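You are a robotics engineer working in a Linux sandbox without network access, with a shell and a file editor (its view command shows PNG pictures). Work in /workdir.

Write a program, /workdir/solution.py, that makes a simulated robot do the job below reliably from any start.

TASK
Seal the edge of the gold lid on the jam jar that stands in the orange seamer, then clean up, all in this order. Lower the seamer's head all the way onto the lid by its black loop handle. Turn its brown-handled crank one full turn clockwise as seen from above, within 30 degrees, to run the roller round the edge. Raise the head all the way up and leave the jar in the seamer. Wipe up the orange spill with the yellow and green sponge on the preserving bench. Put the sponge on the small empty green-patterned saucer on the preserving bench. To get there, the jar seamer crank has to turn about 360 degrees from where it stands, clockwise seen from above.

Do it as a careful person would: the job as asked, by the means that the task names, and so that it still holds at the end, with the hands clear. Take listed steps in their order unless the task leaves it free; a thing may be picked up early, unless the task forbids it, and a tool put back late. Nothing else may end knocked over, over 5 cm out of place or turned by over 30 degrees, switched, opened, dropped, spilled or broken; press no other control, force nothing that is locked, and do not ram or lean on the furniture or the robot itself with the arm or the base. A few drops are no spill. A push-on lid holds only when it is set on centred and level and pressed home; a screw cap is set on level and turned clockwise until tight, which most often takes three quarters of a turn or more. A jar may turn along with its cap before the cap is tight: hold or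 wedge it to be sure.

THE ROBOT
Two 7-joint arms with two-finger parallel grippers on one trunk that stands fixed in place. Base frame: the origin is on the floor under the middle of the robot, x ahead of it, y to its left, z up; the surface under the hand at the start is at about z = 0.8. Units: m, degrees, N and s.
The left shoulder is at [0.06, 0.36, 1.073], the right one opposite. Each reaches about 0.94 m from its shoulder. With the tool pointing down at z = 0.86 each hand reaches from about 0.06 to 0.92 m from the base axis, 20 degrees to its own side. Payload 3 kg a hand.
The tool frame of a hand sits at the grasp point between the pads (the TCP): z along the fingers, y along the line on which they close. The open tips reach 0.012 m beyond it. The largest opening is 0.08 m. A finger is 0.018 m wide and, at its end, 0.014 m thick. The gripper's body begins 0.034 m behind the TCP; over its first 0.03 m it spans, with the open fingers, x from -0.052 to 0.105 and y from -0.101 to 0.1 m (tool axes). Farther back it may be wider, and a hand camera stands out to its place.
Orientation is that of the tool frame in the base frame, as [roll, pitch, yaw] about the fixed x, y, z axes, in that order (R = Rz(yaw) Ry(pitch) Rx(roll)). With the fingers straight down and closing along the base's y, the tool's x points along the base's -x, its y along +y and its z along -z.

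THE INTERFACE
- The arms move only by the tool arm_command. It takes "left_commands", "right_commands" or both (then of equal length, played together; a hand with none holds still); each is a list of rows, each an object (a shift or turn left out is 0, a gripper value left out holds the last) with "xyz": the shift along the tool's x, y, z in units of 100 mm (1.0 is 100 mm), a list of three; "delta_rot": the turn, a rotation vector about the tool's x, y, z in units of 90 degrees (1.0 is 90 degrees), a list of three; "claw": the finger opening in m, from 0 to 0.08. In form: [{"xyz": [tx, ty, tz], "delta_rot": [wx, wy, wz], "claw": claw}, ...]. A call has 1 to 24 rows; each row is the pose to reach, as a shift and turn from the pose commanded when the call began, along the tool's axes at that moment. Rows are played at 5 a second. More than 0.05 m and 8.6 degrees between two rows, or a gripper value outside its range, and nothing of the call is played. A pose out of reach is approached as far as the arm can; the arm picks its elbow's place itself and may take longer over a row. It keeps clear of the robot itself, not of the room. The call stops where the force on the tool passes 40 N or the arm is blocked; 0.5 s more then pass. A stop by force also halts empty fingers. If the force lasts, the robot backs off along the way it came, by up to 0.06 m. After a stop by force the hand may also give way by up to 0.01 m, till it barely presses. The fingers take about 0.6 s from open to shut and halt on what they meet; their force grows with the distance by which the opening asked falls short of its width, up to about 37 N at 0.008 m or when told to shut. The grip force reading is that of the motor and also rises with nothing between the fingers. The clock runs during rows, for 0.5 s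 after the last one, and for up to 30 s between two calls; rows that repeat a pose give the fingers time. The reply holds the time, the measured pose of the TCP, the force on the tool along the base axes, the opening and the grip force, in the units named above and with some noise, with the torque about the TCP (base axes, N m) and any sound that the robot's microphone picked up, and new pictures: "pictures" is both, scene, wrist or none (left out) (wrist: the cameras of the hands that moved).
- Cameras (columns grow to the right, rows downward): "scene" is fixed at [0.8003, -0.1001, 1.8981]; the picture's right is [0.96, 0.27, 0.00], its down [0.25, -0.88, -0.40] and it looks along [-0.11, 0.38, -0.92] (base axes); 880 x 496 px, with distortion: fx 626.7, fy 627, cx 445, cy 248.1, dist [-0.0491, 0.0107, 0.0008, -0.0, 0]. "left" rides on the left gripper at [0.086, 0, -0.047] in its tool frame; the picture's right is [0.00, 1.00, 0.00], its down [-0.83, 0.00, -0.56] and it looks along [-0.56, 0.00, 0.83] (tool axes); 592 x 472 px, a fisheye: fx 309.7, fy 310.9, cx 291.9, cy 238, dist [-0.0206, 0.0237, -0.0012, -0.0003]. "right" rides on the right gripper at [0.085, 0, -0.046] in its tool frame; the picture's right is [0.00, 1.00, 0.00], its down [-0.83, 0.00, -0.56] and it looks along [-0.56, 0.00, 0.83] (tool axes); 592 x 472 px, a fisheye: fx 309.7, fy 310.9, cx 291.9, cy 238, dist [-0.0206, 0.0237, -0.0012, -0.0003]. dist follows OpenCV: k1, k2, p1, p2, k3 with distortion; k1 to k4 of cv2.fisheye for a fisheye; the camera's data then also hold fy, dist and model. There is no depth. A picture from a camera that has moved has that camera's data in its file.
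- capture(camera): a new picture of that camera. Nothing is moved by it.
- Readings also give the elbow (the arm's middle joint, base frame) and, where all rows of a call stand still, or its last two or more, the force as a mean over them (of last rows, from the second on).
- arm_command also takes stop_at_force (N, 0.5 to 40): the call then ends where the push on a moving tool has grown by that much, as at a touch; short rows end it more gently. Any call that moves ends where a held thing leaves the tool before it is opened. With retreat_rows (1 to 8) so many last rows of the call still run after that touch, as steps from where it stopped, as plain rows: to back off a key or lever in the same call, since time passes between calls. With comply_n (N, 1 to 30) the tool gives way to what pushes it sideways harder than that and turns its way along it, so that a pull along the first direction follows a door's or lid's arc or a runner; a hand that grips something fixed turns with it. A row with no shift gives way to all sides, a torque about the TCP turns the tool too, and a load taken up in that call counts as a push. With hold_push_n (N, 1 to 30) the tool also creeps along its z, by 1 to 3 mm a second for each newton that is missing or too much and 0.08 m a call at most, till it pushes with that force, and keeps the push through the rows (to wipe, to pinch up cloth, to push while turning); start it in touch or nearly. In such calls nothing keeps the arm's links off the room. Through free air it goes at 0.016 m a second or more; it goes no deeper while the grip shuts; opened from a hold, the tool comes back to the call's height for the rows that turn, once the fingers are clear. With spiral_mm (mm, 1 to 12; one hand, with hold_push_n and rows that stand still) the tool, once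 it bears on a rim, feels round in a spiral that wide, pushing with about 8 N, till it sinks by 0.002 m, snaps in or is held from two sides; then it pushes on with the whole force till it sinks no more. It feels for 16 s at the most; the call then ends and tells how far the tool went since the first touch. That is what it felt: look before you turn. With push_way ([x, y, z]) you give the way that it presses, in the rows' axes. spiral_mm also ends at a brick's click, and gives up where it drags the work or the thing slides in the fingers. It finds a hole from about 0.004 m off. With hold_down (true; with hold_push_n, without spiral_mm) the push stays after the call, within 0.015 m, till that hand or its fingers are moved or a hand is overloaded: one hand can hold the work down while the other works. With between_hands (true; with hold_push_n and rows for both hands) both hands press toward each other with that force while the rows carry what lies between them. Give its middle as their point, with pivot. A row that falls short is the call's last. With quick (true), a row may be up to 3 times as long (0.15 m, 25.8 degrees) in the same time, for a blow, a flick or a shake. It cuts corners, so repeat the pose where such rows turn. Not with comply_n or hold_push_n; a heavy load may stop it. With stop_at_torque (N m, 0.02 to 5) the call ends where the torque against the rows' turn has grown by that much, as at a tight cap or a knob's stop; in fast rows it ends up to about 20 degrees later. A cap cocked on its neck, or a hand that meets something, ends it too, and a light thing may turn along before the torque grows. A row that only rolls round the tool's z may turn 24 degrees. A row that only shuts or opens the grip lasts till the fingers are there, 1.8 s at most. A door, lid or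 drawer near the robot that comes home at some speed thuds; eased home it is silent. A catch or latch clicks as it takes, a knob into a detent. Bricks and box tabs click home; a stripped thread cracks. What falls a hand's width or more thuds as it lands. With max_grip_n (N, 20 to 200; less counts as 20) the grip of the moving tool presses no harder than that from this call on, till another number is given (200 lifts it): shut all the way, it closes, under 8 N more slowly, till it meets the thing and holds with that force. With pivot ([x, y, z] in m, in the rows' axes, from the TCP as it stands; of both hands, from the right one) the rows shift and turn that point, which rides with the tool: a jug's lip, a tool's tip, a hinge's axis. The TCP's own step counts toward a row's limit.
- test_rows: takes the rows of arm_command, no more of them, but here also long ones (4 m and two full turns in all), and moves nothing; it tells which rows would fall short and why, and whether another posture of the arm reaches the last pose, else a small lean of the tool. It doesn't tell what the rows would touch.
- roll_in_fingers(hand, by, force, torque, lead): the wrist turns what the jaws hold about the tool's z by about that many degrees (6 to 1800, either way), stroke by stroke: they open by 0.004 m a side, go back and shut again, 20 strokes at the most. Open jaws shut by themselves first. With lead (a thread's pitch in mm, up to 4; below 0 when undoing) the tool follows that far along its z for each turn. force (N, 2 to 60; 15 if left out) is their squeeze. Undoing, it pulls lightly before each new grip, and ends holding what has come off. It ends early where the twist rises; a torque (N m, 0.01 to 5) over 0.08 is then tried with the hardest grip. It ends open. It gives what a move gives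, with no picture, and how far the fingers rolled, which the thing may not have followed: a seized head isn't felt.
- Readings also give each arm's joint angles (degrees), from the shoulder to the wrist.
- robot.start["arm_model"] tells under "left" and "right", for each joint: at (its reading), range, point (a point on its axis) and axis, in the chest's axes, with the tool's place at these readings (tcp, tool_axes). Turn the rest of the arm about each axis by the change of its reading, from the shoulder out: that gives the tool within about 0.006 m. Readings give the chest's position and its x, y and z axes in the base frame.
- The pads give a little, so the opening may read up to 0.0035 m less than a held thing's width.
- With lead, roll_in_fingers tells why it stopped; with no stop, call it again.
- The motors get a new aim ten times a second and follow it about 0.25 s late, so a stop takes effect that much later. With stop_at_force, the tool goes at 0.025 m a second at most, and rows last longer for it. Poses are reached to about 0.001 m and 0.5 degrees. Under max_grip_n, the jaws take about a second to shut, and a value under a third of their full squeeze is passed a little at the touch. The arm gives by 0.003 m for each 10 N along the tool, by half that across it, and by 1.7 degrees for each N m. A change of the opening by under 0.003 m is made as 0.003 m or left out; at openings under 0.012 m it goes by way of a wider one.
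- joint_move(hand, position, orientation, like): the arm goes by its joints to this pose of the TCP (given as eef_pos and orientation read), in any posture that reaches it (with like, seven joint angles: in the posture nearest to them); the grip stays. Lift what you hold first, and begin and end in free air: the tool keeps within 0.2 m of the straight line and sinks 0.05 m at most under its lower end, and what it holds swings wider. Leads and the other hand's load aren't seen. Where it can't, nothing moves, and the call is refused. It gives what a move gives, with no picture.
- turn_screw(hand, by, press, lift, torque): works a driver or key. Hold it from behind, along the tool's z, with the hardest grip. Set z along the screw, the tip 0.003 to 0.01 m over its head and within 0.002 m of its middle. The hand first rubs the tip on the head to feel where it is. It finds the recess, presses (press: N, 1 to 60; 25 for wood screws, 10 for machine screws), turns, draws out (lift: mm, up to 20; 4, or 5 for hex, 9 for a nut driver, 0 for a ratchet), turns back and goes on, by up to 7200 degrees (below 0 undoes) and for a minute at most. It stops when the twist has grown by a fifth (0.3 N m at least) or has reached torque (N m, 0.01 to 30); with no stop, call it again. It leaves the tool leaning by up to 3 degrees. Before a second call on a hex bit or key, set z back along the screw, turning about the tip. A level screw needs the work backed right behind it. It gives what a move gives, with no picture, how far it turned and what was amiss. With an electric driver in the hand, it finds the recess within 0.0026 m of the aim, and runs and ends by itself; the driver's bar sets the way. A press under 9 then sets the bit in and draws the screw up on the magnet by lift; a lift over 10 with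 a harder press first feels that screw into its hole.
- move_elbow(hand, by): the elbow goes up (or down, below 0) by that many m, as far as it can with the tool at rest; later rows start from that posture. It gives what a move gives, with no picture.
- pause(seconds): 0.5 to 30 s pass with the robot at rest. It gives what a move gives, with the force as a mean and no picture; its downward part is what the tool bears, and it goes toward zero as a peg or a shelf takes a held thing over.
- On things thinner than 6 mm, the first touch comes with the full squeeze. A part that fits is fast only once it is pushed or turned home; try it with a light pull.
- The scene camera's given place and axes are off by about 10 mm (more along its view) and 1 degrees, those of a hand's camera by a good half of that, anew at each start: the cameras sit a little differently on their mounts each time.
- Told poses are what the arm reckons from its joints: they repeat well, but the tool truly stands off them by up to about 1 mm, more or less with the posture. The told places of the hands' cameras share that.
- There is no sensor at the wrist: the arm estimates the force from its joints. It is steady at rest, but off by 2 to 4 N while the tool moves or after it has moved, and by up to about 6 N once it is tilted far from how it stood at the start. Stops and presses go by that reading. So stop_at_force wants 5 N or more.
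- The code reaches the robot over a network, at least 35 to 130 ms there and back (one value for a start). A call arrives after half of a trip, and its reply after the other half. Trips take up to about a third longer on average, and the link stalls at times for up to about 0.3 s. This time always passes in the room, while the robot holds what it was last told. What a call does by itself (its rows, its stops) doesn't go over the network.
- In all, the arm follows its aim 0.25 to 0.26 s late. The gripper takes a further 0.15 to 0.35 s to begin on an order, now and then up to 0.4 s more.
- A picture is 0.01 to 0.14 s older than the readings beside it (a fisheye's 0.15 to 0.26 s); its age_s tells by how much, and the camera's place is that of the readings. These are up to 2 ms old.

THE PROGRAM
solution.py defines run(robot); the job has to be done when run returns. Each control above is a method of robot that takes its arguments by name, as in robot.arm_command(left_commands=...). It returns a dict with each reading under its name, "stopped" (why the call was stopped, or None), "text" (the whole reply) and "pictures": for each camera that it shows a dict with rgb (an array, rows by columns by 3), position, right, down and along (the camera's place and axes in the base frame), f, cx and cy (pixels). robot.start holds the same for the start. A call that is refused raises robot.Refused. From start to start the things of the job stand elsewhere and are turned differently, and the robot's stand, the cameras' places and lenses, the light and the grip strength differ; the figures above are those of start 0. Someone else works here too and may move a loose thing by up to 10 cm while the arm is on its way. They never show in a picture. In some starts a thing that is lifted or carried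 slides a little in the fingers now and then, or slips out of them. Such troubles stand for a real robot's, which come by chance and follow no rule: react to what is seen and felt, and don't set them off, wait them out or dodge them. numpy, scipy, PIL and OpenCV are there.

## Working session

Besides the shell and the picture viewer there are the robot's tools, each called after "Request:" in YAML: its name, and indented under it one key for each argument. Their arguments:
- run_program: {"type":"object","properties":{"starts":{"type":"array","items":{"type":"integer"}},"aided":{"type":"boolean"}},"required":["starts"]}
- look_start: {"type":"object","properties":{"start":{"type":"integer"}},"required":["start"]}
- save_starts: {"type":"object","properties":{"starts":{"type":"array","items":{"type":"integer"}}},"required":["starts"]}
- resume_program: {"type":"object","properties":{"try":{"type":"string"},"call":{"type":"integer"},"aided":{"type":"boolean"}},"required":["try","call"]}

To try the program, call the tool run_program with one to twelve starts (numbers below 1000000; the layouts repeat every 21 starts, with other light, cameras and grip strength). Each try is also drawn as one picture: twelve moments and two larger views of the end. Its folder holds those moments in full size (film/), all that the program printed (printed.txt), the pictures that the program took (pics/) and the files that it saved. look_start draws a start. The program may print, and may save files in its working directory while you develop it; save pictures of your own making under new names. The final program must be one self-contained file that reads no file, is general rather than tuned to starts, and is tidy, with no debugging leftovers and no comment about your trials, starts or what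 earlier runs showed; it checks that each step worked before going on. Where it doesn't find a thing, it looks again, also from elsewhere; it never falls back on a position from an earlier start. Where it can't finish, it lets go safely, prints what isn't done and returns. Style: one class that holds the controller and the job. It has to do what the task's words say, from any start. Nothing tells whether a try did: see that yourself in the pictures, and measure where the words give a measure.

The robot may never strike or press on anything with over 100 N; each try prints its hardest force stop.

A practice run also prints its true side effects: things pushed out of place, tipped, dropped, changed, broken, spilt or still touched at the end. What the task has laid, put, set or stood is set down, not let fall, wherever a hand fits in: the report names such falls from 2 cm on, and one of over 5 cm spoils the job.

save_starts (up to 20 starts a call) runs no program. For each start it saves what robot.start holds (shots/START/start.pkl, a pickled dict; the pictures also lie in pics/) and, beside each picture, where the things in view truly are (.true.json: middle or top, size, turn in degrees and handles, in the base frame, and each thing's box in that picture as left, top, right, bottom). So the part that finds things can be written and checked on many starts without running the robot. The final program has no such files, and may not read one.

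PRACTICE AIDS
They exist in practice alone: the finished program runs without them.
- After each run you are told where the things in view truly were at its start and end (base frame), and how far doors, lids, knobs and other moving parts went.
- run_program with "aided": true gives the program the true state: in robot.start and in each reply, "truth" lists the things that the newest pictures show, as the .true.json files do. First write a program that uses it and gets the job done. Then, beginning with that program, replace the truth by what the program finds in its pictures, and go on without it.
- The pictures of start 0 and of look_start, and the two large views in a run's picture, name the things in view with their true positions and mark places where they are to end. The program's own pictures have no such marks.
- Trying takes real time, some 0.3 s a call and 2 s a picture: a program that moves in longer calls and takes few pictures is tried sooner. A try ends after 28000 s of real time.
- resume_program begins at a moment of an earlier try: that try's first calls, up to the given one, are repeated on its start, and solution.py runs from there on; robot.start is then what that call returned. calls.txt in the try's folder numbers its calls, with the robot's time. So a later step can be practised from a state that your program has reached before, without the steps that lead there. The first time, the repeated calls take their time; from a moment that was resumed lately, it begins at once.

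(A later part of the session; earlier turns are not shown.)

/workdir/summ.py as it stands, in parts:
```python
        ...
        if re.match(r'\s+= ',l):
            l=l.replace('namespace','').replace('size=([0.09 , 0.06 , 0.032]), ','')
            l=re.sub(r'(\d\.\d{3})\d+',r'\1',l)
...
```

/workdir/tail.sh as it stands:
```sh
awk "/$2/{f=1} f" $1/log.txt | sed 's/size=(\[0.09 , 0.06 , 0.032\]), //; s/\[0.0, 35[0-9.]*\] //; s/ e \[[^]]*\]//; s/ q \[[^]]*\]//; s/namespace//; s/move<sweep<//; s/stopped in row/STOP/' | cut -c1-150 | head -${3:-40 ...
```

Request:
run_program:
  starts: [0,2,3,5,6,7,8,9,10,12,13,17]
  aided: true

```text
start 0: the program ran to its end; ended at 182 s after 110 calls; force stops 0; side effects: none; picture: runs/023_start0/film.png
truly, at the start (base frame, m): jar seamer head middle [0.89, 0.247, 1.027], slid to 0.04 (shut 0.0, open 0.106); jar seamer crank middle [0.797, 0.233, 1.099], turned to 0.0 degrees (shut 0.0, open 360.0); sponge middle [0.531, 0.21, 0.816]; saucer middle [0.538, 0.019, 0.809], turned -98.0 degrees
truly, at the end (base frame, m): jar seamer head middle [0.89, 0.247, 1.027], slid to 0.04 (shut 0.0, open 0.106); jar seamer crank middle [0.797, 0.233, 1.099], turned to 0.0 degrees (shut 0.0, open 360.0); sponge middle [0.539, 0.017, 0.822]; saucer middle [0.538, 0.019, 0.809], turned -98.0 degrees; open apricot jam jar middle [0.58, 0.39, 0.853], turned -90.0 degrees; fruit dryer dial middle [0.671, -0.4, 1.078], turned to 0.0 degrees (shut 0.0, open 180.0); canning lid middle [0.86, 0.24, 0.93], turned 0.0 degrees; open apricot jam jar middle [0.86, 0.24, 0.873], turned 0.0 degrees
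truly, parts that move: jar seamer head slides from 0 (shut) to 106 (open) mm: 40 at the start, 40 to 40 on the way, 40 at the end; jar seamer crank turns from 0 (shut) to 360 (open) degrees: 0 at the start, 0 to 0 on the way, 0 at the end; fruit dryer dial turns from 0 (shut) to 180 (open) degrees: 0 at the start, 0 to 0 on the way, 0 at the end; tomato press crank turns from 0 (shut) to 360 (open) degrees: -0 at the start, -0 to -0 on the way, -0 at the end; fruit dryer door turns from 0 (shut) to 115 (open) degrees: 0 at the start, 0 to 0 on the way, 0 at the end; fruit dryer top tray slides from 0 (shut) to 190 (open) mm: 0 at the start, 0 to 0 on the way, 0 at the end
FAULT lead
The lid is sealed, the spill is wiped up and the sponge lies on the saucer.

start 2: the program ran to its end; ended at 245 s after 133 calls; force stops 0; side effects: none; picture: runs/023_start2/film.png
truly, at the start (base frame, m): jar seamer head middle [0.94, 0.297, 1.027], slid to 0.04 (shut 0.0, open 0.106); jar seamer crank middle [0.847, 0.283, 1.099], turned to 0.0 degrees (shut 0.0, open 360.0); sponge middle [0.569, 0.329, 0.816]; saucer middle [0.623, 0.063, 0.809], turned -173.0 degrees; fruit dryer dial middle [0.721, -0.35, 1.078], turned to 0.0 degrees (shut 0.0, open 180.0)
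truly, at the end (base frame, m): jar seamer head middle [0.94, 0.297, 1.027], slid to 0.04 (shut 0.0, open 0.106); jar seamer crank middle [0.847, 0.283, 1.099], turned to 0.0 degrees (shut 0.0, open 360.0); sponge middle [0.619, 0.064, 0.822]; saucer middle [0.623, 0.063, 0.809], turned -173.0 degrees; open apricot jam jar middle [0.63, 0.44, 0.853], turned -90.0 degrees; fruit dryer dial middle [0.721, -0.35, 1.078], turned to 0.0 degrees (shut 0.0, open 180.0); canning lid middle [0.91, 0.29, 0.93], turned 0.0 degrees; open apricot jam jar middle [0.91, 0.29, 0.873], turned 0.0 degrees
truly, parts that move: jar seamer head slides from 0 (shut) to 106 (open) mm: 40 at the start, 40 to 40 on the way, 40 at the end; jar seamer crank turns from 0 (shut) to 360 (open) degrees: 0 at the start, 0 to 0 on the way, 0 at the end; fruit dryer dial turns from 0 (shut) to 180 (open) degrees: 0 at the start, 0 to 0 on the way, 0 at the end; tomato press crank turns from 0 (shut) to 360 (open) degrees: -0 at the start, -0 to -0 on the way, -0 at the end; fruit dryer door turns from 0 (shut) to 115 (open) degrees: 0 at the start, 0 to 0 on the way, 0 at the end; fruit dryer top tray slides from 0 (shut) to 190 (open) mm: 0 at the start, 0 to 0 on the way, 0 at the end
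FAULT droprim2
The lid is sealed, the spill is wiped up and the sponge lies on the saucer.

start 3: the program ran to its end; ended at 165 s after 97 calls; force stops 0; side effects: none; picture: runs/023_start3/film.png
truly, at the start (base frame, m): jar seamer head middle [0.94, 0.297, 1.027], slid to 0.04 (shut 0.0, open 0.106); jar seamer crank middle [0.847, 0.283, 1.099], turned to 0.0 degrees (shut 0.0, open 360.0); sponge middle [0.571, 0.289, 0.816]; saucer middle [0.691, 0.051, 0.809], turned 177.0 degrees
truly, at the end (base frame, m): jar seamer head middle [0.94, 0.297, 1.027], slid to 0.04 (shut 0.0, open 0.106); jar seamer crank middle [0.847, 0.283, 1.099], turned to 0.0 degrees (shut 0.0, open 360.0); sponge middle [0.691, 0.056, 0.822]; saucer middle [0.691, 0.055, 0.809], turned 175.0 degrees; open apricot jam jar middle [0.63, 0.44, 0.853], turned -90.0 degrees; fruit dryer dial middle [0.721, -0.35, 1.078], turned to 0.0 degrees (shut 0.0, open 180.0); canning lid middle [0.91, 0.29, 0.93], turned 0.0 degrees; open apricot jam jar middle [0.91, 0.29, 0.873], turned 0.0 degrees
truly, parts that move: jar seamer head slides from 0 (shut) to 106 (open) mm: 40 at the start, 40 to 40 on the way, 40 at the end; jar seamer crank turns from 0 (shut) to 360 (open) degrees: 0 at the start, 0 to 0 on the way, 0 at the end; fruit dryer dial turns from 0 (shut) to 180 (open) degrees: 0 at the start, 0 to 0 on the way, 0 at the end; tomato press crank turns from 0 (shut) to 360 (open) degrees: -0 at the start, -0 to -0 on the way, -0 at the end; fruit dryer door turns from 0 (shut) to 115 (open) degrees: 0 at the start, 0 to 0 on the way, 0 at the end; fruit dryer bottom tray slides from 0 (shut) to 190 (open) mm: 0 at the start, 0 to 0 on the way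, 0 at the end; fruit dryer top tray slides from 0 (shut) to 190 (open) mm: 0 at the start, 0 to 0 on the way, 0 at the end
FAULT rim4
The lid is sealed, the spill is wiped up and the sponge lies on the saucer.

start 5: the program ran to its end; ended at 180 s after 97 calls; force stops 0; side effects: none; picture: runs/023_start5/film.png
truly, at the start (base frame, m): jar seamer head middle [0.89, 0.297, 1.027], slid to 0.04 (shut 0.0, open 0.106); jar seamer crank middle [0.797, 0.283, 1.099], turned to 0.0 degrees (shut 0.0, open 360.0); sponge middle [0.5, 0.323, 0.816]; saucer middle [0.6, 0.06, 0.809], turned 0.0 degrees; fruit dryer dial middle [0.671, -0.35, 1.078], turned to 0.0 degrees (shut 0.0, open 180.0)
truly, at the end (base frame, m): jar seamer head middle [0.89, 0.297, 1.027], slid to 0.04 (shut 0.0, open 0.106); jar seamer crank middle [0.797, 0.283, 1.099], turned to 0.0 degrees (shut 0.0, open 360.0); sponge middle [0.594, 0.049, 0.823]; saucer middle [0.601, 0.054, 0.809], turned 1.0 degrees; open apricot jam jar middle [0.58, 0.44, 0.853], turned -90.0 degrees; fruit dryer dial middle [0.671, -0.35, 1.078], turned to 0.0 degrees (shut 0.0, open 180.0); canning lid middle [0.86, 0.29, 0.93], turned 0.0 degrees; open apricot jam jar middle [0.86, 0.29, 0.873], turned 0.0 degrees
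truly, parts that move: jar seamer head slides from 0 (shut) to 106 (open) mm: 40 at the start, 40 to 40 on the way, 40 at the end; jar seamer crank turns from 0 (shut) to 360 (open) degrees: 0 at the start, 0 to 0 on the way, 0 at the end; fruit dryer dial turns from 0 (shut) to 180 (open) degrees: 0 at the start, 0 to 0 on the way, 0 at the end; tomato press crank turns from 0 (shut) to 360 (open) degrees: -0 at the start, -0 to -0 on the way, -0 at the end; fruit dryer door turns from 0 (shut) to 115 (open) degrees: 0 at the start, 0 to 0 on the way, 0 at the end; fruit dryer bottom tray slides from 0 (shut) to 190 (open) mm: 0 at the start, 0 to 0 on the way, 0 at the end; fruit dryer middle tray slides from 0 (shut) to 190 (open) mm: 0 at the start, 0 to 0 on the way, 0 at the end; fruit dryer top tray slides from 0 (shut) to 190 (open) mm: 0 at the start, 0 to 0 on the way, 0 at the end
FAULT rim7
The lid is sealed, the spill is wiped up and the sponge lies on the saucer.

start 6: the program ran to its end; ended at 261 s after 145 calls; force stops 0; side effects: none; picture: runs/023_start6/film.png
truly, at the start (base frame, m): jar seamer head middle [0.94, 0.297, 1.027], slid to 0.04 (shut 0.0, open 0.106); jar seamer crank middle [0.847, 0.283, 1.099], turned to 0.0 degrees (shut 0.0, open 360.0); sponge middle [0.559, 0.333, 0.816]; saucer middle [0.65, 0.06, 0.809], turned 0.0 degrees; fruit dryer dial middle [0.721, -0.35, 1.078], turned to 0.0 degrees (shut 0.0, open 180.0)
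truly, at the end (base frame, m): jar seamer head middle [0.94, 0.297, 1.027], slid to 0.04 (shut 0.0, open 0.106); jar seamer crank middle [0.847, 0.283, 1.099], turned to 0.0 degrees (shut 0.0, open 360.0); sponge middle [0.646, 0.05, 0.822]; saucer middle [0.645, 0.049, 0.809], turned -2.0 degrees; open apricot jam jar middle [0.63, 0.44, 0.853], turned -90.0 degrees; fruit dryer dial middle [0.721, -0.35, 1.078], turned to 0.0 degrees (shut 0.0, open 180.0); canning lid middle [0.91, 0.29, 0.93], turned 0.0 degrees; open apricot jam jar middle [0.91, 0.29, 0.873], turned 0.0 degrees
truly, parts that move: jar seamer head slides from 0 (shut) to 106 (open) mm: 40 at the start, 40 to 40 on the way, 40 at the end; jar seamer crank turns from 0 (shut) to 360 (open) degrees: 0 at the start, 0 to 0 on the way, 0 at the end; fruit dryer dial turns from 0 (shut) to 180 (open) degrees: 0 at the start, 0 to 0 on the way, 0 at the end; tomato press crank turns from 0 (shut) to 360 (open) degrees: -0 at the start, -0 to -0 on the way, -0 at the end; fruit dryer door turns from 0 (shut) to 115 (open) degrees: 0 at the start, 0 to 0 on the way, 0 at the end; fruit dryer top tray slides from 0 (shut) to 190 (open) mm: 0 at the start, 0 to 0 on the way, 0 at the end
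FAULT rim9
The lid is sealed, the spill is wiped up and the sponge lies on the saucer.

start 7: the program ran to its end; ended at 189 s after 112 calls; force stops 0; side effects: none; picture: runs/023_start7/film.png
truly, at the start (base frame, m): jar seamer head middle [0.94, 0.297, 1.027], slid to 0.04 (shut 0.0, open 0.106); jar seamer crank middle [0.847, 0.283, 1.099], turned to 0.0 degrees (shut 0.0, open 360.0); sponge middle [0.751, 0.519, 0.816]; saucer middle [0.68, 0.066, 0.809], turned 167.0 degrees
truly, at the end (base frame, m): jar seamer head middle [0.94, 0.297, 1.027], slid to 0.04 (shut 0.0, open 0.106); jar seamer crank middle [0.847, 0.283, 1.099], turned to 0.0 degrees (shut 0.0, open 360.0); sponge middle [0.671, 0.061, 0.822]; saucer middle [0.674, 0.059, 0.809], turned -177.0 degrees; open apricot jam jar middle [0.63, 0.44, 0.853], turned -90.0 degrees; fruit dryer dial middle [0.721, -0.35, 1.078], turned to 0.0 degrees (shut 0.0, open 180.0); canning lid middle [0.91, 0.29, 0.93], turned 0.0 degrees; open apricot jam jar middle [0.91, 0.29, 0.873], turned 0.0 degrees
truly, parts that move: jar seamer head slides from 0 (shut) to 106 (open) mm: 40 at the start, 40 to 40 on the way, 40 at the end; jar seamer crank turns from 0 (shut) to 360 (open) degrees: 0 at the start, 0 to 0 on the way, 0 at the end; fruit dryer dial turns from 0 (shut) to 180 (open) degrees: 0 at the start, 0 to 0 on the way, 0 at the end; tomato press crank turns from 0 (shut) to 360 (open) degrees: -0 at the start, -0 to -0 on the way, -0 at the end; fruit dryer door turns from 0 (shut) to 115 (open) degrees: 0 at the start, 0 to 0 on the way, 0 at the end; fruit dryer top tray slides from 0 (shut) to 190 (open) mm: 0 at the start, 0 to 0 on the way, 0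 at the end
FAULT lead
The lid is sealed, the spill is wiped up and the sponge lies on the saucer.

start 8: the program ran to its end; ended at 171 s after 97 calls; force stops 0; side effects: none; picture: runs/023_start8/film.png
truly, at the start (base frame, m): jar seamer head middle [0.94, 0.297, 1.027], slid to 0.04 (shut 0.0, open 0.106); jar seamer crank middle [0.847, 0.283, 1.099], turned to 0.0 degrees (shut 0.0, open 360.0); sponge middle [0.59, 0.317, 0.816]; saucer middle [0.599, 0.074, 0.809], turned -83.0 degrees
truly, at the end (base frame, m): jar seamer head middle [0.94, 0.297, 1.027], slid to 0.04 (shut 0.0, open 0.106); jar seamer crank middle [0.847, 0.283, 1.099], turned to 0.0 degrees (shut 0.0, open 360.0); sponge middle [0.598, 0.077, 0.822]; saucer middle [0.599, 0.074, 0.809], turned -83.0 degrees; open apricot jam jar middle [0.63, 0.44, 0.853], turned -90.0 degrees; fruit dryer dial middle [0.721, -0.35, 1.078], turned to 0.0 degrees (shut 0.0, open 180.0); canning lid middle [0.91, 0.29, 0.93], turned 0.0 degrees; open apricot jam jar middle [0.91, 0.29, 0.873], turned 0.0 degrees
truly, parts that move: jar seamer head slides from 0 (shut) to 106 (open) mm: 40 at the start, 40 to 40 on the way, 40 at the end; jar seamer crank turns from 0 (shut) to 360 (open) degrees: 0 at the start, 0 to 0 on the way, 0 at the end; fruit dryer dial turns from 0 (shut) to 180 (open) degrees: 0 at the start, 0 to 0 on the way, 0 at the end; tomato press crank turns from 0 (shut) to 360 (open) degrees: -0 at the start, -0 to -0 on the way, -0 at the end; fruit dryer door turns from 0 (shut) to 115 (open) degrees: 0 at the start, 0 to 0 on the way, 0 at the end; fruit dryer top tray slides from 0 (shut) to 190 (open) mm: 0 at the start, 0 to 0 on the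 way, 0 at the end
FAULT droprim
The lid is sealed, the spill is wiped up and the sponge lies on the saucer.

start 9: the program ran to its end; ended at 157 s after 77 calls; force stops 0; side effects: tomato press crank was changed; picture: runs/023_start9/film.png
truly, at the start (base frame, m): jar seamer head middle [0.89, 0.297, 1.027], slid to 0.04 (shut 0.0, open 0.106); jar seamer crank middle [0.797, 0.283, 1.099], turned to 0.0 degrees (shut 0.0, open 360.0); sponge middle [0.698, 0.379, 0.816]; saucer middle [0.547, 0.074, 0.809], turned -171.0 degrees
truly, at the end (base frame, m): jar seamer head middle [0.89, 0.297, 1.027], slid to 0.04 (shut 0.0, open 0.106); jar seamer crank middle [0.797, 0.283, 1.099], turned to 0.0 degrees (shut 0.0, open 360.0); sponge middle [0.727, 0.373, 0.824]; saucer middle [0.547, 0.074, 0.809], turned -171.0 degrees; canning lid middle [0.857, 0.281, 0.93], turned 11.0 degrees; tomato press crank middle [0.848, 0.584, 0.964], turned to 8.3 degrees (shut 0.0, open 360.0); open apricot jam jar middle [0.855, 0.286, 0.873], turned 9.0 degrees; open apricot jam jar middle [0.58, 0.44, 0.853], turned -90.0 degrees; fruit dryer dial middle [0.671, -0.35, 1.078], turned to 0.0 degrees (shut 0.0, open 180.0); enamel jug middle [0.843, 0.73, 0.863], turned 150.0 degrees; tomato middle [0.59, 0.677, 0.827], turned 0.0 degrees; tomato middle [0.627, 0.742, 0.829], turned 120.0 degrees; plate middle [0.59, 0.72, 0.809], turned -90.0 degrees
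truly, parts that move: jar seamer head slides from 0 (shut) to 106 (open) mm: 40 at the start, 40 to 40 on the way, 40 at the end; jar seamer crank turns from 0 (shut) to 360 (open) degrees: 0 at the start, 0 to 0 on the way, 0 at the end; fruit dryer dial turns from 0 (shut) to 180 (open) degrees: 0 at the start, 0 to 0 on the way, 0 at the end; tomato press crank turns from 0 (shut) to 360 (open) degrees: -0 at the start, -0 to 8.3 on the way, 8.3 at the end
FAULT drop
Stopped: the hand does not fit round the sponge. Not done: wipe up the spill and put the sponge on the saucer.

start 10: the program ran to its end; ended at 120 s after 67 calls; force stops 0; side effects: none; picture: runs/023_start10/film.png
truly, at the start (base frame, m): jar seamer head middle [0.94, 0.297, 1.027], slid to 0.04 (shut 0.0, open 0.106); jar seamer crank middle [0.847, 0.283, 1.099], turned to 0.0 degrees (shut 0.0, open 360.0); sponge middle [0.562, 0.278, 0.816]; saucer middle [0.65, 0.06, 0.809], turned 0.0 degrees; fruit dryer dial middle [0.721, -0.35, 1.078], turned to 0.0 degrees (shut 0.0, open 180.0)
truly, at the end (base frame, m): jar seamer head middle [0.94, 0.297, 1.027], slid to 0.04 (shut 0.0, open 0.106); jar seamer crank middle [0.847, 0.283, 1.099], turned to 0.0 degrees (shut 0.0, open 360.0); sponge middle [0.666, 0.049, 0.826]; saucer middle [0.65, 0.06, 0.809], turned 0.0 degrees; open apricot jam jar middle [0.63, 0.44, 0.853], turned -90.0 degrees; fruit dryer dial middle [0.721, -0.35, 1.078], turned to 0.0 degrees (shut 0.0, open 180.0); canning lid middle [0.91, 0.29, 0.93], turned 0.0 degrees; open apricot jam jar middle [0.91, 0.29, 0.873], turned 0.0 degrees
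truly, parts that move: jar seamer head slides from 0 (shut) to 106 (open) mm: 40 at the start, 40 to 40 on the way, 40 at the end; jar seamer crank turns from 0 (shut) to 360 (open) degrees: 0 at the start, 0 to 0 on the way, 0 at the end; fruit dryer dial turns from 0 (shut) to 180 (open) degrees: 0 at the start, 0 to 0 on the way, 0 at the end; tomato press crank turns from 0 (shut) to 360 (open) degrees: -0 at the start, -0 to -0 on the way, -0 at the end; fruit dryer door turns from 0 (shut) to 115 (open) degrees: 0 at the start, 0 to 0 on the way, 0 at the end; fruit dryer top tray slides from 0 (shut) to 190 (open) mm: 0 at the start, 0 to 0 on the way, 0 at the end
FAULT lead
The lid is sealed, the spill is wiped up and the sponge lies on the saucer.

start 12: the program ran to its end; ended at 167 s after 97 calls; force stops 0; side effects: none; picture: runs/023_start12/film.png
truly, at the start (base frame, m): jar seamer head middle [0.94, 0.297, 1.027], slid to 0.04 (shut 0.0, open 0.106); jar seamer crank middle [0.847, 0.283, 1.099], turned to 0.0 degrees (shut 0.0, open 360.0); sponge middle [0.56, 0.222, 0.816]; saucer middle [0.65, 0.06, 0.809], turned 0.0 degrees; fruit dryer dial middle [0.721, -0.35, 1.078], turned to 0.0 degrees (shut 0.0, open 180.0)
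truly, at the end (base frame, m): jar seamer head middle [0.94, 0.297, 1.027], slid to 0.04 (shut 0.0, open 0.106); jar seamer crank middle [0.847, 0.283, 1.099], turned to 0.0 degrees (shut 0.0, open 360.0); sponge middle [0.654, 0.057, 0.822]; saucer middle [0.65, 0.06, 0.809], turned 0.0 degrees; open apricot jam jar middle [0.63, 0.44, 0.853], turned -90.0 degrees; fruit dryer dial middle [0.721, -0.35, 1.078], turned to 0.0 degrees (shut 0.0, open 180.0); canning lid middle [0.91, 0.29, 0.93], turned 0.0 degrees; open apricot jam jar middle [0.91, 0.29, 0.873], turned 0.0 degrees
truly, parts that move: jar seamer head slides from 0 (shut) to 106 (open) mm: 40 at the start, 40 to 40 on the way, 40 at the end; jar seamer crank turns from 0 (shut) to 360 (open) degrees: 0 at the start, 0 to 0 on the way, 0 at the end; fruit dryer dial turns from 0 (shut) to 180 (open) degrees: 0 at the start, 0 to 0 on the way, 0 at the end; tomato press crank turns from 0 (shut) to 360 (open) degrees: -0 at the start, -0 to -0 on the way, -0 at the end; fruit dryer door turns from 0 (shut) to 115 (open) degrees: 0 at the start, 0 to 0 on the way, 0 at the end; fruit dryer top tray slides from 0 (shut) to 190 (open) mm: 0 at the start, 0 to 0 on the way, 0 at the end
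FAULT rim55
The lid is sealed, the spill is wiped up and the sponge lies on the saucer.

start 13: the program ran to its end; ended at 202 s after 109 calls; force stops 0; side effects: none; picture: runs/023_start13/film.png
truly, at the start (base frame, m): jar seamer head middle [0.89, 0.247, 1.027], slid to 0.04 (shut 0.0, open 0.106); jar seamer crank middle [0.797, 0.233, 1.099], turned to 0.0 degrees (shut 0.0, open 360.0); sponge middle [0.606, 0.288, 0.816]; saucer middle [0.571, 0.024, 0.809], turned -175.0 degrees; fruit dryer dial middle [0.671, -0.4, 1.078], turned to 0.0 degrees (shut 0.0, open 180.0)
truly, at the end (base frame, m): jar seamer head middle [0.89, 0.247, 1.027], slid to 0.04 (shut 0.0, open 0.106); jar seamer crank middle [0.797, 0.233, 1.099], turned to 0.0 degrees (shut 0.0, open 360.0); sponge middle [0.572, 0.023, 0.822]; saucer middle [0.571, 0.024, 0.809], turned -175.0 degrees; open apricot jam jar middle [0.58, 0.39, 0.853], turned -90.0 degrees; fruit dryer dial middle [0.671, -0.4, 1.078], turned to 0.0 degrees (shut 0.0, open 180.0); canning lid middle [0.86, 0.24, 0.93], turned 0.0 degrees; open apricot jam jar middle [0.86, 0.24, 0.873], turned 0.0 degrees
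truly, parts that move: jar seamer head slides from 0 (shut) to 106 (open) mm: 40 at the start, 40 to 40 on the way, 40 at the end; jar seamer crank turns from 0 (shut) to 360 (open) degrees: 0 at the start, 0 to 0 on the way, 0 at the end; fruit dryer dial turns from 0 (shut) to 180 (open) degrees: 0 at the start, 0 to 0 on the way, 0 at the end; tomato press crank turns from 0 (shut) to 360 (open) degrees: -0 at the start, -0 to -0 on the way, -0 at the end; fruit dryer door turns from 0 (shut) to 115 (open) degrees: 0 at the start, 0 to 0 on the way, 0 at the end; fruit dryer top tray slides from 0 (shut) to 190 (open) mm: 0 at the start, 0 to 0 on the way, 0 at the end
FAULT wipe
The lid is sealed, the spill is wiped up and the sponge lies on the saucer.

start 17: the program ran to its end; ended at 196 s after 123 calls; force stops 0; side effects: none; picture: runs/023_start17/film.png
truly, at the start (base frame, m): jar seamer head middle [0.94, 0.297, 1.027], slid to 0.04 (shut 0.0, open 0.106); jar seamer crank middle [0.847, 0.283, 1.099], turned to 0.0 degrees (shut 0.0, open 360.0); sponge middle [0.555, 0.345, 0.816]; saucer middle [0.65, 0.06, 0.809], turned 0.0 degrees
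truly, at the end (base frame, m): jar seamer head middle [0.94, 0.297, 1.027], slid to 0.04 (shut 0.0, open 0.106); jar seamer crank middle [0.847, 0.283, 1.099], turned to 0.0 degrees (shut 0.0, open 360.0); sponge middle [0.655, 0.056, 0.823]; saucer middle [0.65, 0.06, 0.809], turned 0.0 degrees; open apricot jam jar middle [0.63, 0.44, 0.853], turned -90.0 degrees; fruit dryer dial middle [0.721, -0.35, 1.078], turned to 0.0 degrees (shut 0.0, open 180.0); canning lid middle [0.91, 0.29, 0.93], turned 0.0 degrees; open apricot jam jar middle [0.91, 0.29, 0.873], turned 0.0 degrees
truly, parts that move: jar seamer head slides from 0 (shut) to 106 (open) mm: 40 at the start, 40 to 40 on the way, 40 at the end; jar seamer crank turns from 0 (shut) to 360 (open) degrees: 0 at the start, 0 to 0 on the way, 0 at the end; fruit dryer dial turns from 0 (shut) to 180 (open) degrees: 0 at the start, 0 to 0 on the way, 0 at the end; tomato press crank turns from 0 (shut) to 360 (open) degrees: -0 at the start, -0 to -0 on the way, -0 at the end; fruit dryer door turns from 0 (shut) to 115 (open) degrees: 0 at the start, 0 to 0 on the way, 0 at the end; fruit dryer top tray slides from 0 (shut) to 190 (open) mm: 0 at the start, 0 to 0 on the way, 0 at the end
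FAULT rim55
The lid is sealed, the spill is wiped up and the sponge lies on the saucer.
```

```bash
cd /workdir; sed -n '/best_nudge/,$p' runs/023_start9/log.txt | grep -vE 'find_saucer|find_spill' | sed -E 's/ e \[.*\] q \[[^]]*\]//; s/<pick_sponge//; s/namespace//; s/size=\(\[0.09 , 0.06 , 0.032\]\), //; s/move<sweep<//; s/<play2//; s/play2<//; s/\[0.04, 0.0\]//' | cut -c1-175 | head -70
```

```text
   = best_nudge ([[ 0.6466, 0.3276, -14.5191], [ 0.7111, 0.3932, -14.5191]])
   = route [([ 0.6466, 0.3276, -14.5191])]
28 glide<nudge_sponge t 49.2 p [0.5392, 0.3297, 0.9599] F [0.1, 1.1, 0.5] w 0.0802  
29 glide<nudge_sponge t 53.7 p [0.5928, 0.3284, 0.9599] F [-0.1, 0.9, -0.9] w 0.0  
30 glide<nudge_sponge t 58.3 p [0.6468, 0.3275, 0.96] F [0.2, 1.9, 0.6] w 0.0  
32 PIC w09 look<sponge_stayed<nudge_sponge [('spo', [0.698, 0.379, 0.816]), ('sau', [0.547, 0.074, 0.809])]
   = find_sponge (pose=([ 0.6968, 0.3788, 45.5233]), base=(0.0), fit=(0.9529256198347107))
33 feel<nudge_sponge t 65.7 p [0.6464, 0.327, 0.8186] F [-0.5, 1.9, 0.3] w 0.0  
34 feel<nudge_sponge t 70.0 p [0.7108, 0.3935, 0.8193] F [0.7, -0.3, -0.1] w 0.0  
35 move<nudge_sponge t 70.9 p [0.7067, 0.3886, 0.8188] F [0.5, 0.8, 0.0] w 0.0  
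36 nudge_sponge t 72.7 p [0.7066, 0.3892, 0.9597] F [0.8, 0.5, 0.9] w 0.0  
   = route [([ 0.7529, 0.4359, 225.5233])]
37 glide<grasp_sponge t 76.4 p [0.7222, 0.4046, 0.9604] F [1.7, 0.6, -0.1] w 0.0798  
38 glide<grasp_sponge t 80.2 p [0.7381, 0.4201, 0.9598] F [1.1, -0.5, 0.7] w 0.0798  
39 glide<grasp_sponge t 84.0 p [0.7529, 0.4357, 0.96] F [0.3, 0.5, 0.4] w 0.0798  
41 PIC w10 look<sponge_stayed<grasp_sponge [('spo', [0.762, 0.438, 0.816]), ('sau', [0.547, 0.074, 0.809])]
   = find_sponge (pose=([ 0.7611, 0.4384, 40.3795]), base=(0.0), fit=(0.9259153522232532))
   = route [([ 0.7611, 0.4384, 220.3795])]
42 glide<grasp_sponge t 86.2 p [0.7605, 0.4383, 0.9596] F [-0.5, 1.5, 0.9] w 0.0798  
44 PIC w11 look<sponge_stayed<grasp_sponge [('spo', [0.762, 0.438, 0.816]), ('sau', [0.547, 0.074, 0.809])]
   = find_sponge (pose=([ 0.7607, 0.438 , 40.3522]), base=(0.0), fit=(0.92985710359989))
45 feel<grasp_sponge t 91.2 p [0.7605, 0.4379, 0.8776] F [-0.2, 1.8, 0.6] w 0.0798  
47 PIC w12 look<sponge_stayed<grasp_sponge [('spo', [0.762, 0.438, 0.816]), ('sau', [0.547, 0.074, 0.809])]
   = find_sponge (pose=([ 0.7608, 0.4387, 40.3153]), base=(0.0), fit=(0.9353735207100592))
48 feel<grasp_sponge t 95.2 p [0.7601, 0.4379, 0.822] F [0.5, 1.1, 0.4] w 0.0798  
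49 grip<grasp_sponge t 98.4 p [0.7603, 0.438, 0.8222] F [0.8, 1.4, 2.0] w 0.0277  
50 grasp_sponge t 99.5 p [0.7604, 0.4381, 0.8625] F [0.1, 1.2, 0.2] w 0.0255  
51 wipe2 t 100.7 p [0.7806, 0.409, 0.862] F [-0.3, 2.9, 0.4] w 0.0255  
52 grip<drop<wipe2 t 102.6 p [0.7802, 0.4085, 0.8621] F [-1.1, 3.5, 0.1] w 0.0752  
53 grip<drop<wipe2 t 106.0 p [0.7806, 0.4087, 0.8628] F [-3.0, 3.8, 1.4] w 0.0  
   = plan_wipe ((226.5836345014763), [([0.6133, 0.2584]), ([0.6891, 0.1866]), ([0.6133, 0.2584]), ([0.6064, 0.2511]), ([0.6822, 0.1793]), ([0.6064, 0.2511])])
   = route [([ 0.6133, 0.2584, 226.5836])]
54 glide<wipe<wipe2 t 108.5 p [0.6128, 0.2579, 0.8624] F [1.9, 2.0, 0.2] w 0.0  
55 grip<release_sponge t 110.3 p [0.6129, 0.2584, 0.8626] F [1.8, 1.8, -0.3] w 0.0718  
56 release_sponge t 111.9 p [0.6131, 0.2586, 0.9602] F [0.3, 0.9, -1.3] w 0.0718  
   = route [([ 0.59 , 0.26 , 135.3264])]
57 glide<survey<survey2 t 116.0 p [0.5902, 0.2602, 0.9598] F [0.5, 0.3, -0.4] w 0.0798  
58 survey<survey2 t 118.6 p [0.5891, 0.4105, 1.1205] F [0.0, 1.4, -0.7] w 0.0798  
60 PIC w13 look<survey<survey2 [('spo', [0.78, 0.41, 0.824]), ('sau', [0.547, 0.074, 0.809])]
61 survey<survey2 t 123.0 p [0.6001, 0.25, 1.0704] F [1.0, 1.6, -0.8] w 0.0798  
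63 PIC w14 look<survey<survey2 [('spo', [0.78, 0.41, 0.824]), ('sau', [0.547, 0.074, 0.809])]
64 survey<survey2 t 127.4 p [0.5399, 0.3298, 1.1599] F [-0.7, 1.9, 0.8] w 0.0798  
66 PIC w15 look<survey<survey2 [('spo', [0.78, 0.41, 0.824]), ('sau', [0.547, 0.074, 0.809])]
   = find_sponge (pose=([ 0.7843, 0.4106, 42.3728]), base=(0.0), fit=(0.8936610013780432))
   = find_sponge (pose=([ 0.7856, 0.4105, 45.4024]), base=(0.0), fit=(0.9265988372093024))
   = find_sponge (pose=([ 0.7858, 0.409 , 45.122 ]), base=(0.0), fit=(0.9078439777111016))
   = best_nudge ([[ 0.8354, 0.461 , 135.4024], [ 0.7849, 0.4098, 135.4024]])
   = route [([ 0.8354, 0.461 , 135.4024])]
67 glide<nudge_sponge t 132.9 p [0.5396, 0.3295, 0.9599] F [0.9, 1.7, 0.9] w 0.0798  
68 glide<nudge_sponge t 135.9 p [0.835, 0.4619, 0.9594] F [0.1, 1.0, -0.9] w 0.0  
70 PIC w16 look<sponge_stayed<nudge_sponge [('spo', [0.78, 0.41, 0.824]), ('sau', [0.547, 0.074, 0.809])]
   = find_sponge (pose=([ 0.7846, 0.4049, 41.1334]), base=(0.0), fit=(0.862608448300384))
71 feel<nudge_sponge t 142.3 p [0.8352, 0.4613, 0.8542] F [1.2, 0.3, -0.2] w 0.0  ['stopped in row 12 (left hand): the force on the tool changed by as much as was asked; the c
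72 feel<nudge_sponge t 144.3 p [0.8352, 0.4609, 0.8198] F [0.3, 1.0, 1.0] w 0.0  
73 feel<nudge_sponge t 147.7 p [0.7855, 0.4098, 0.8202] F [1.5, 1.6, 1.6] w 0.0  
74 move<nudge_sponge t 148.7 p [0.7887, 0.4136, 0.8202] F [0.6, 0.3, 0.3] w 0.0  
75 nudge_sponge t 150.4 p [0.7888, 0.4139, 0.9609] F [0.2, 0.2, 1.1] w 0.0  
   = best_nudge None
76 grip<let_go t 152.6 p [0.7889, 0.4138, 0.9609] F [0.2, 0.2, 1.0] w 0.0448  
77 feel<let_go t 157.1 p [0.7891, 0.4136, 1.0608] F [0.4, 0.2, -0.3] w 0.0448  
```

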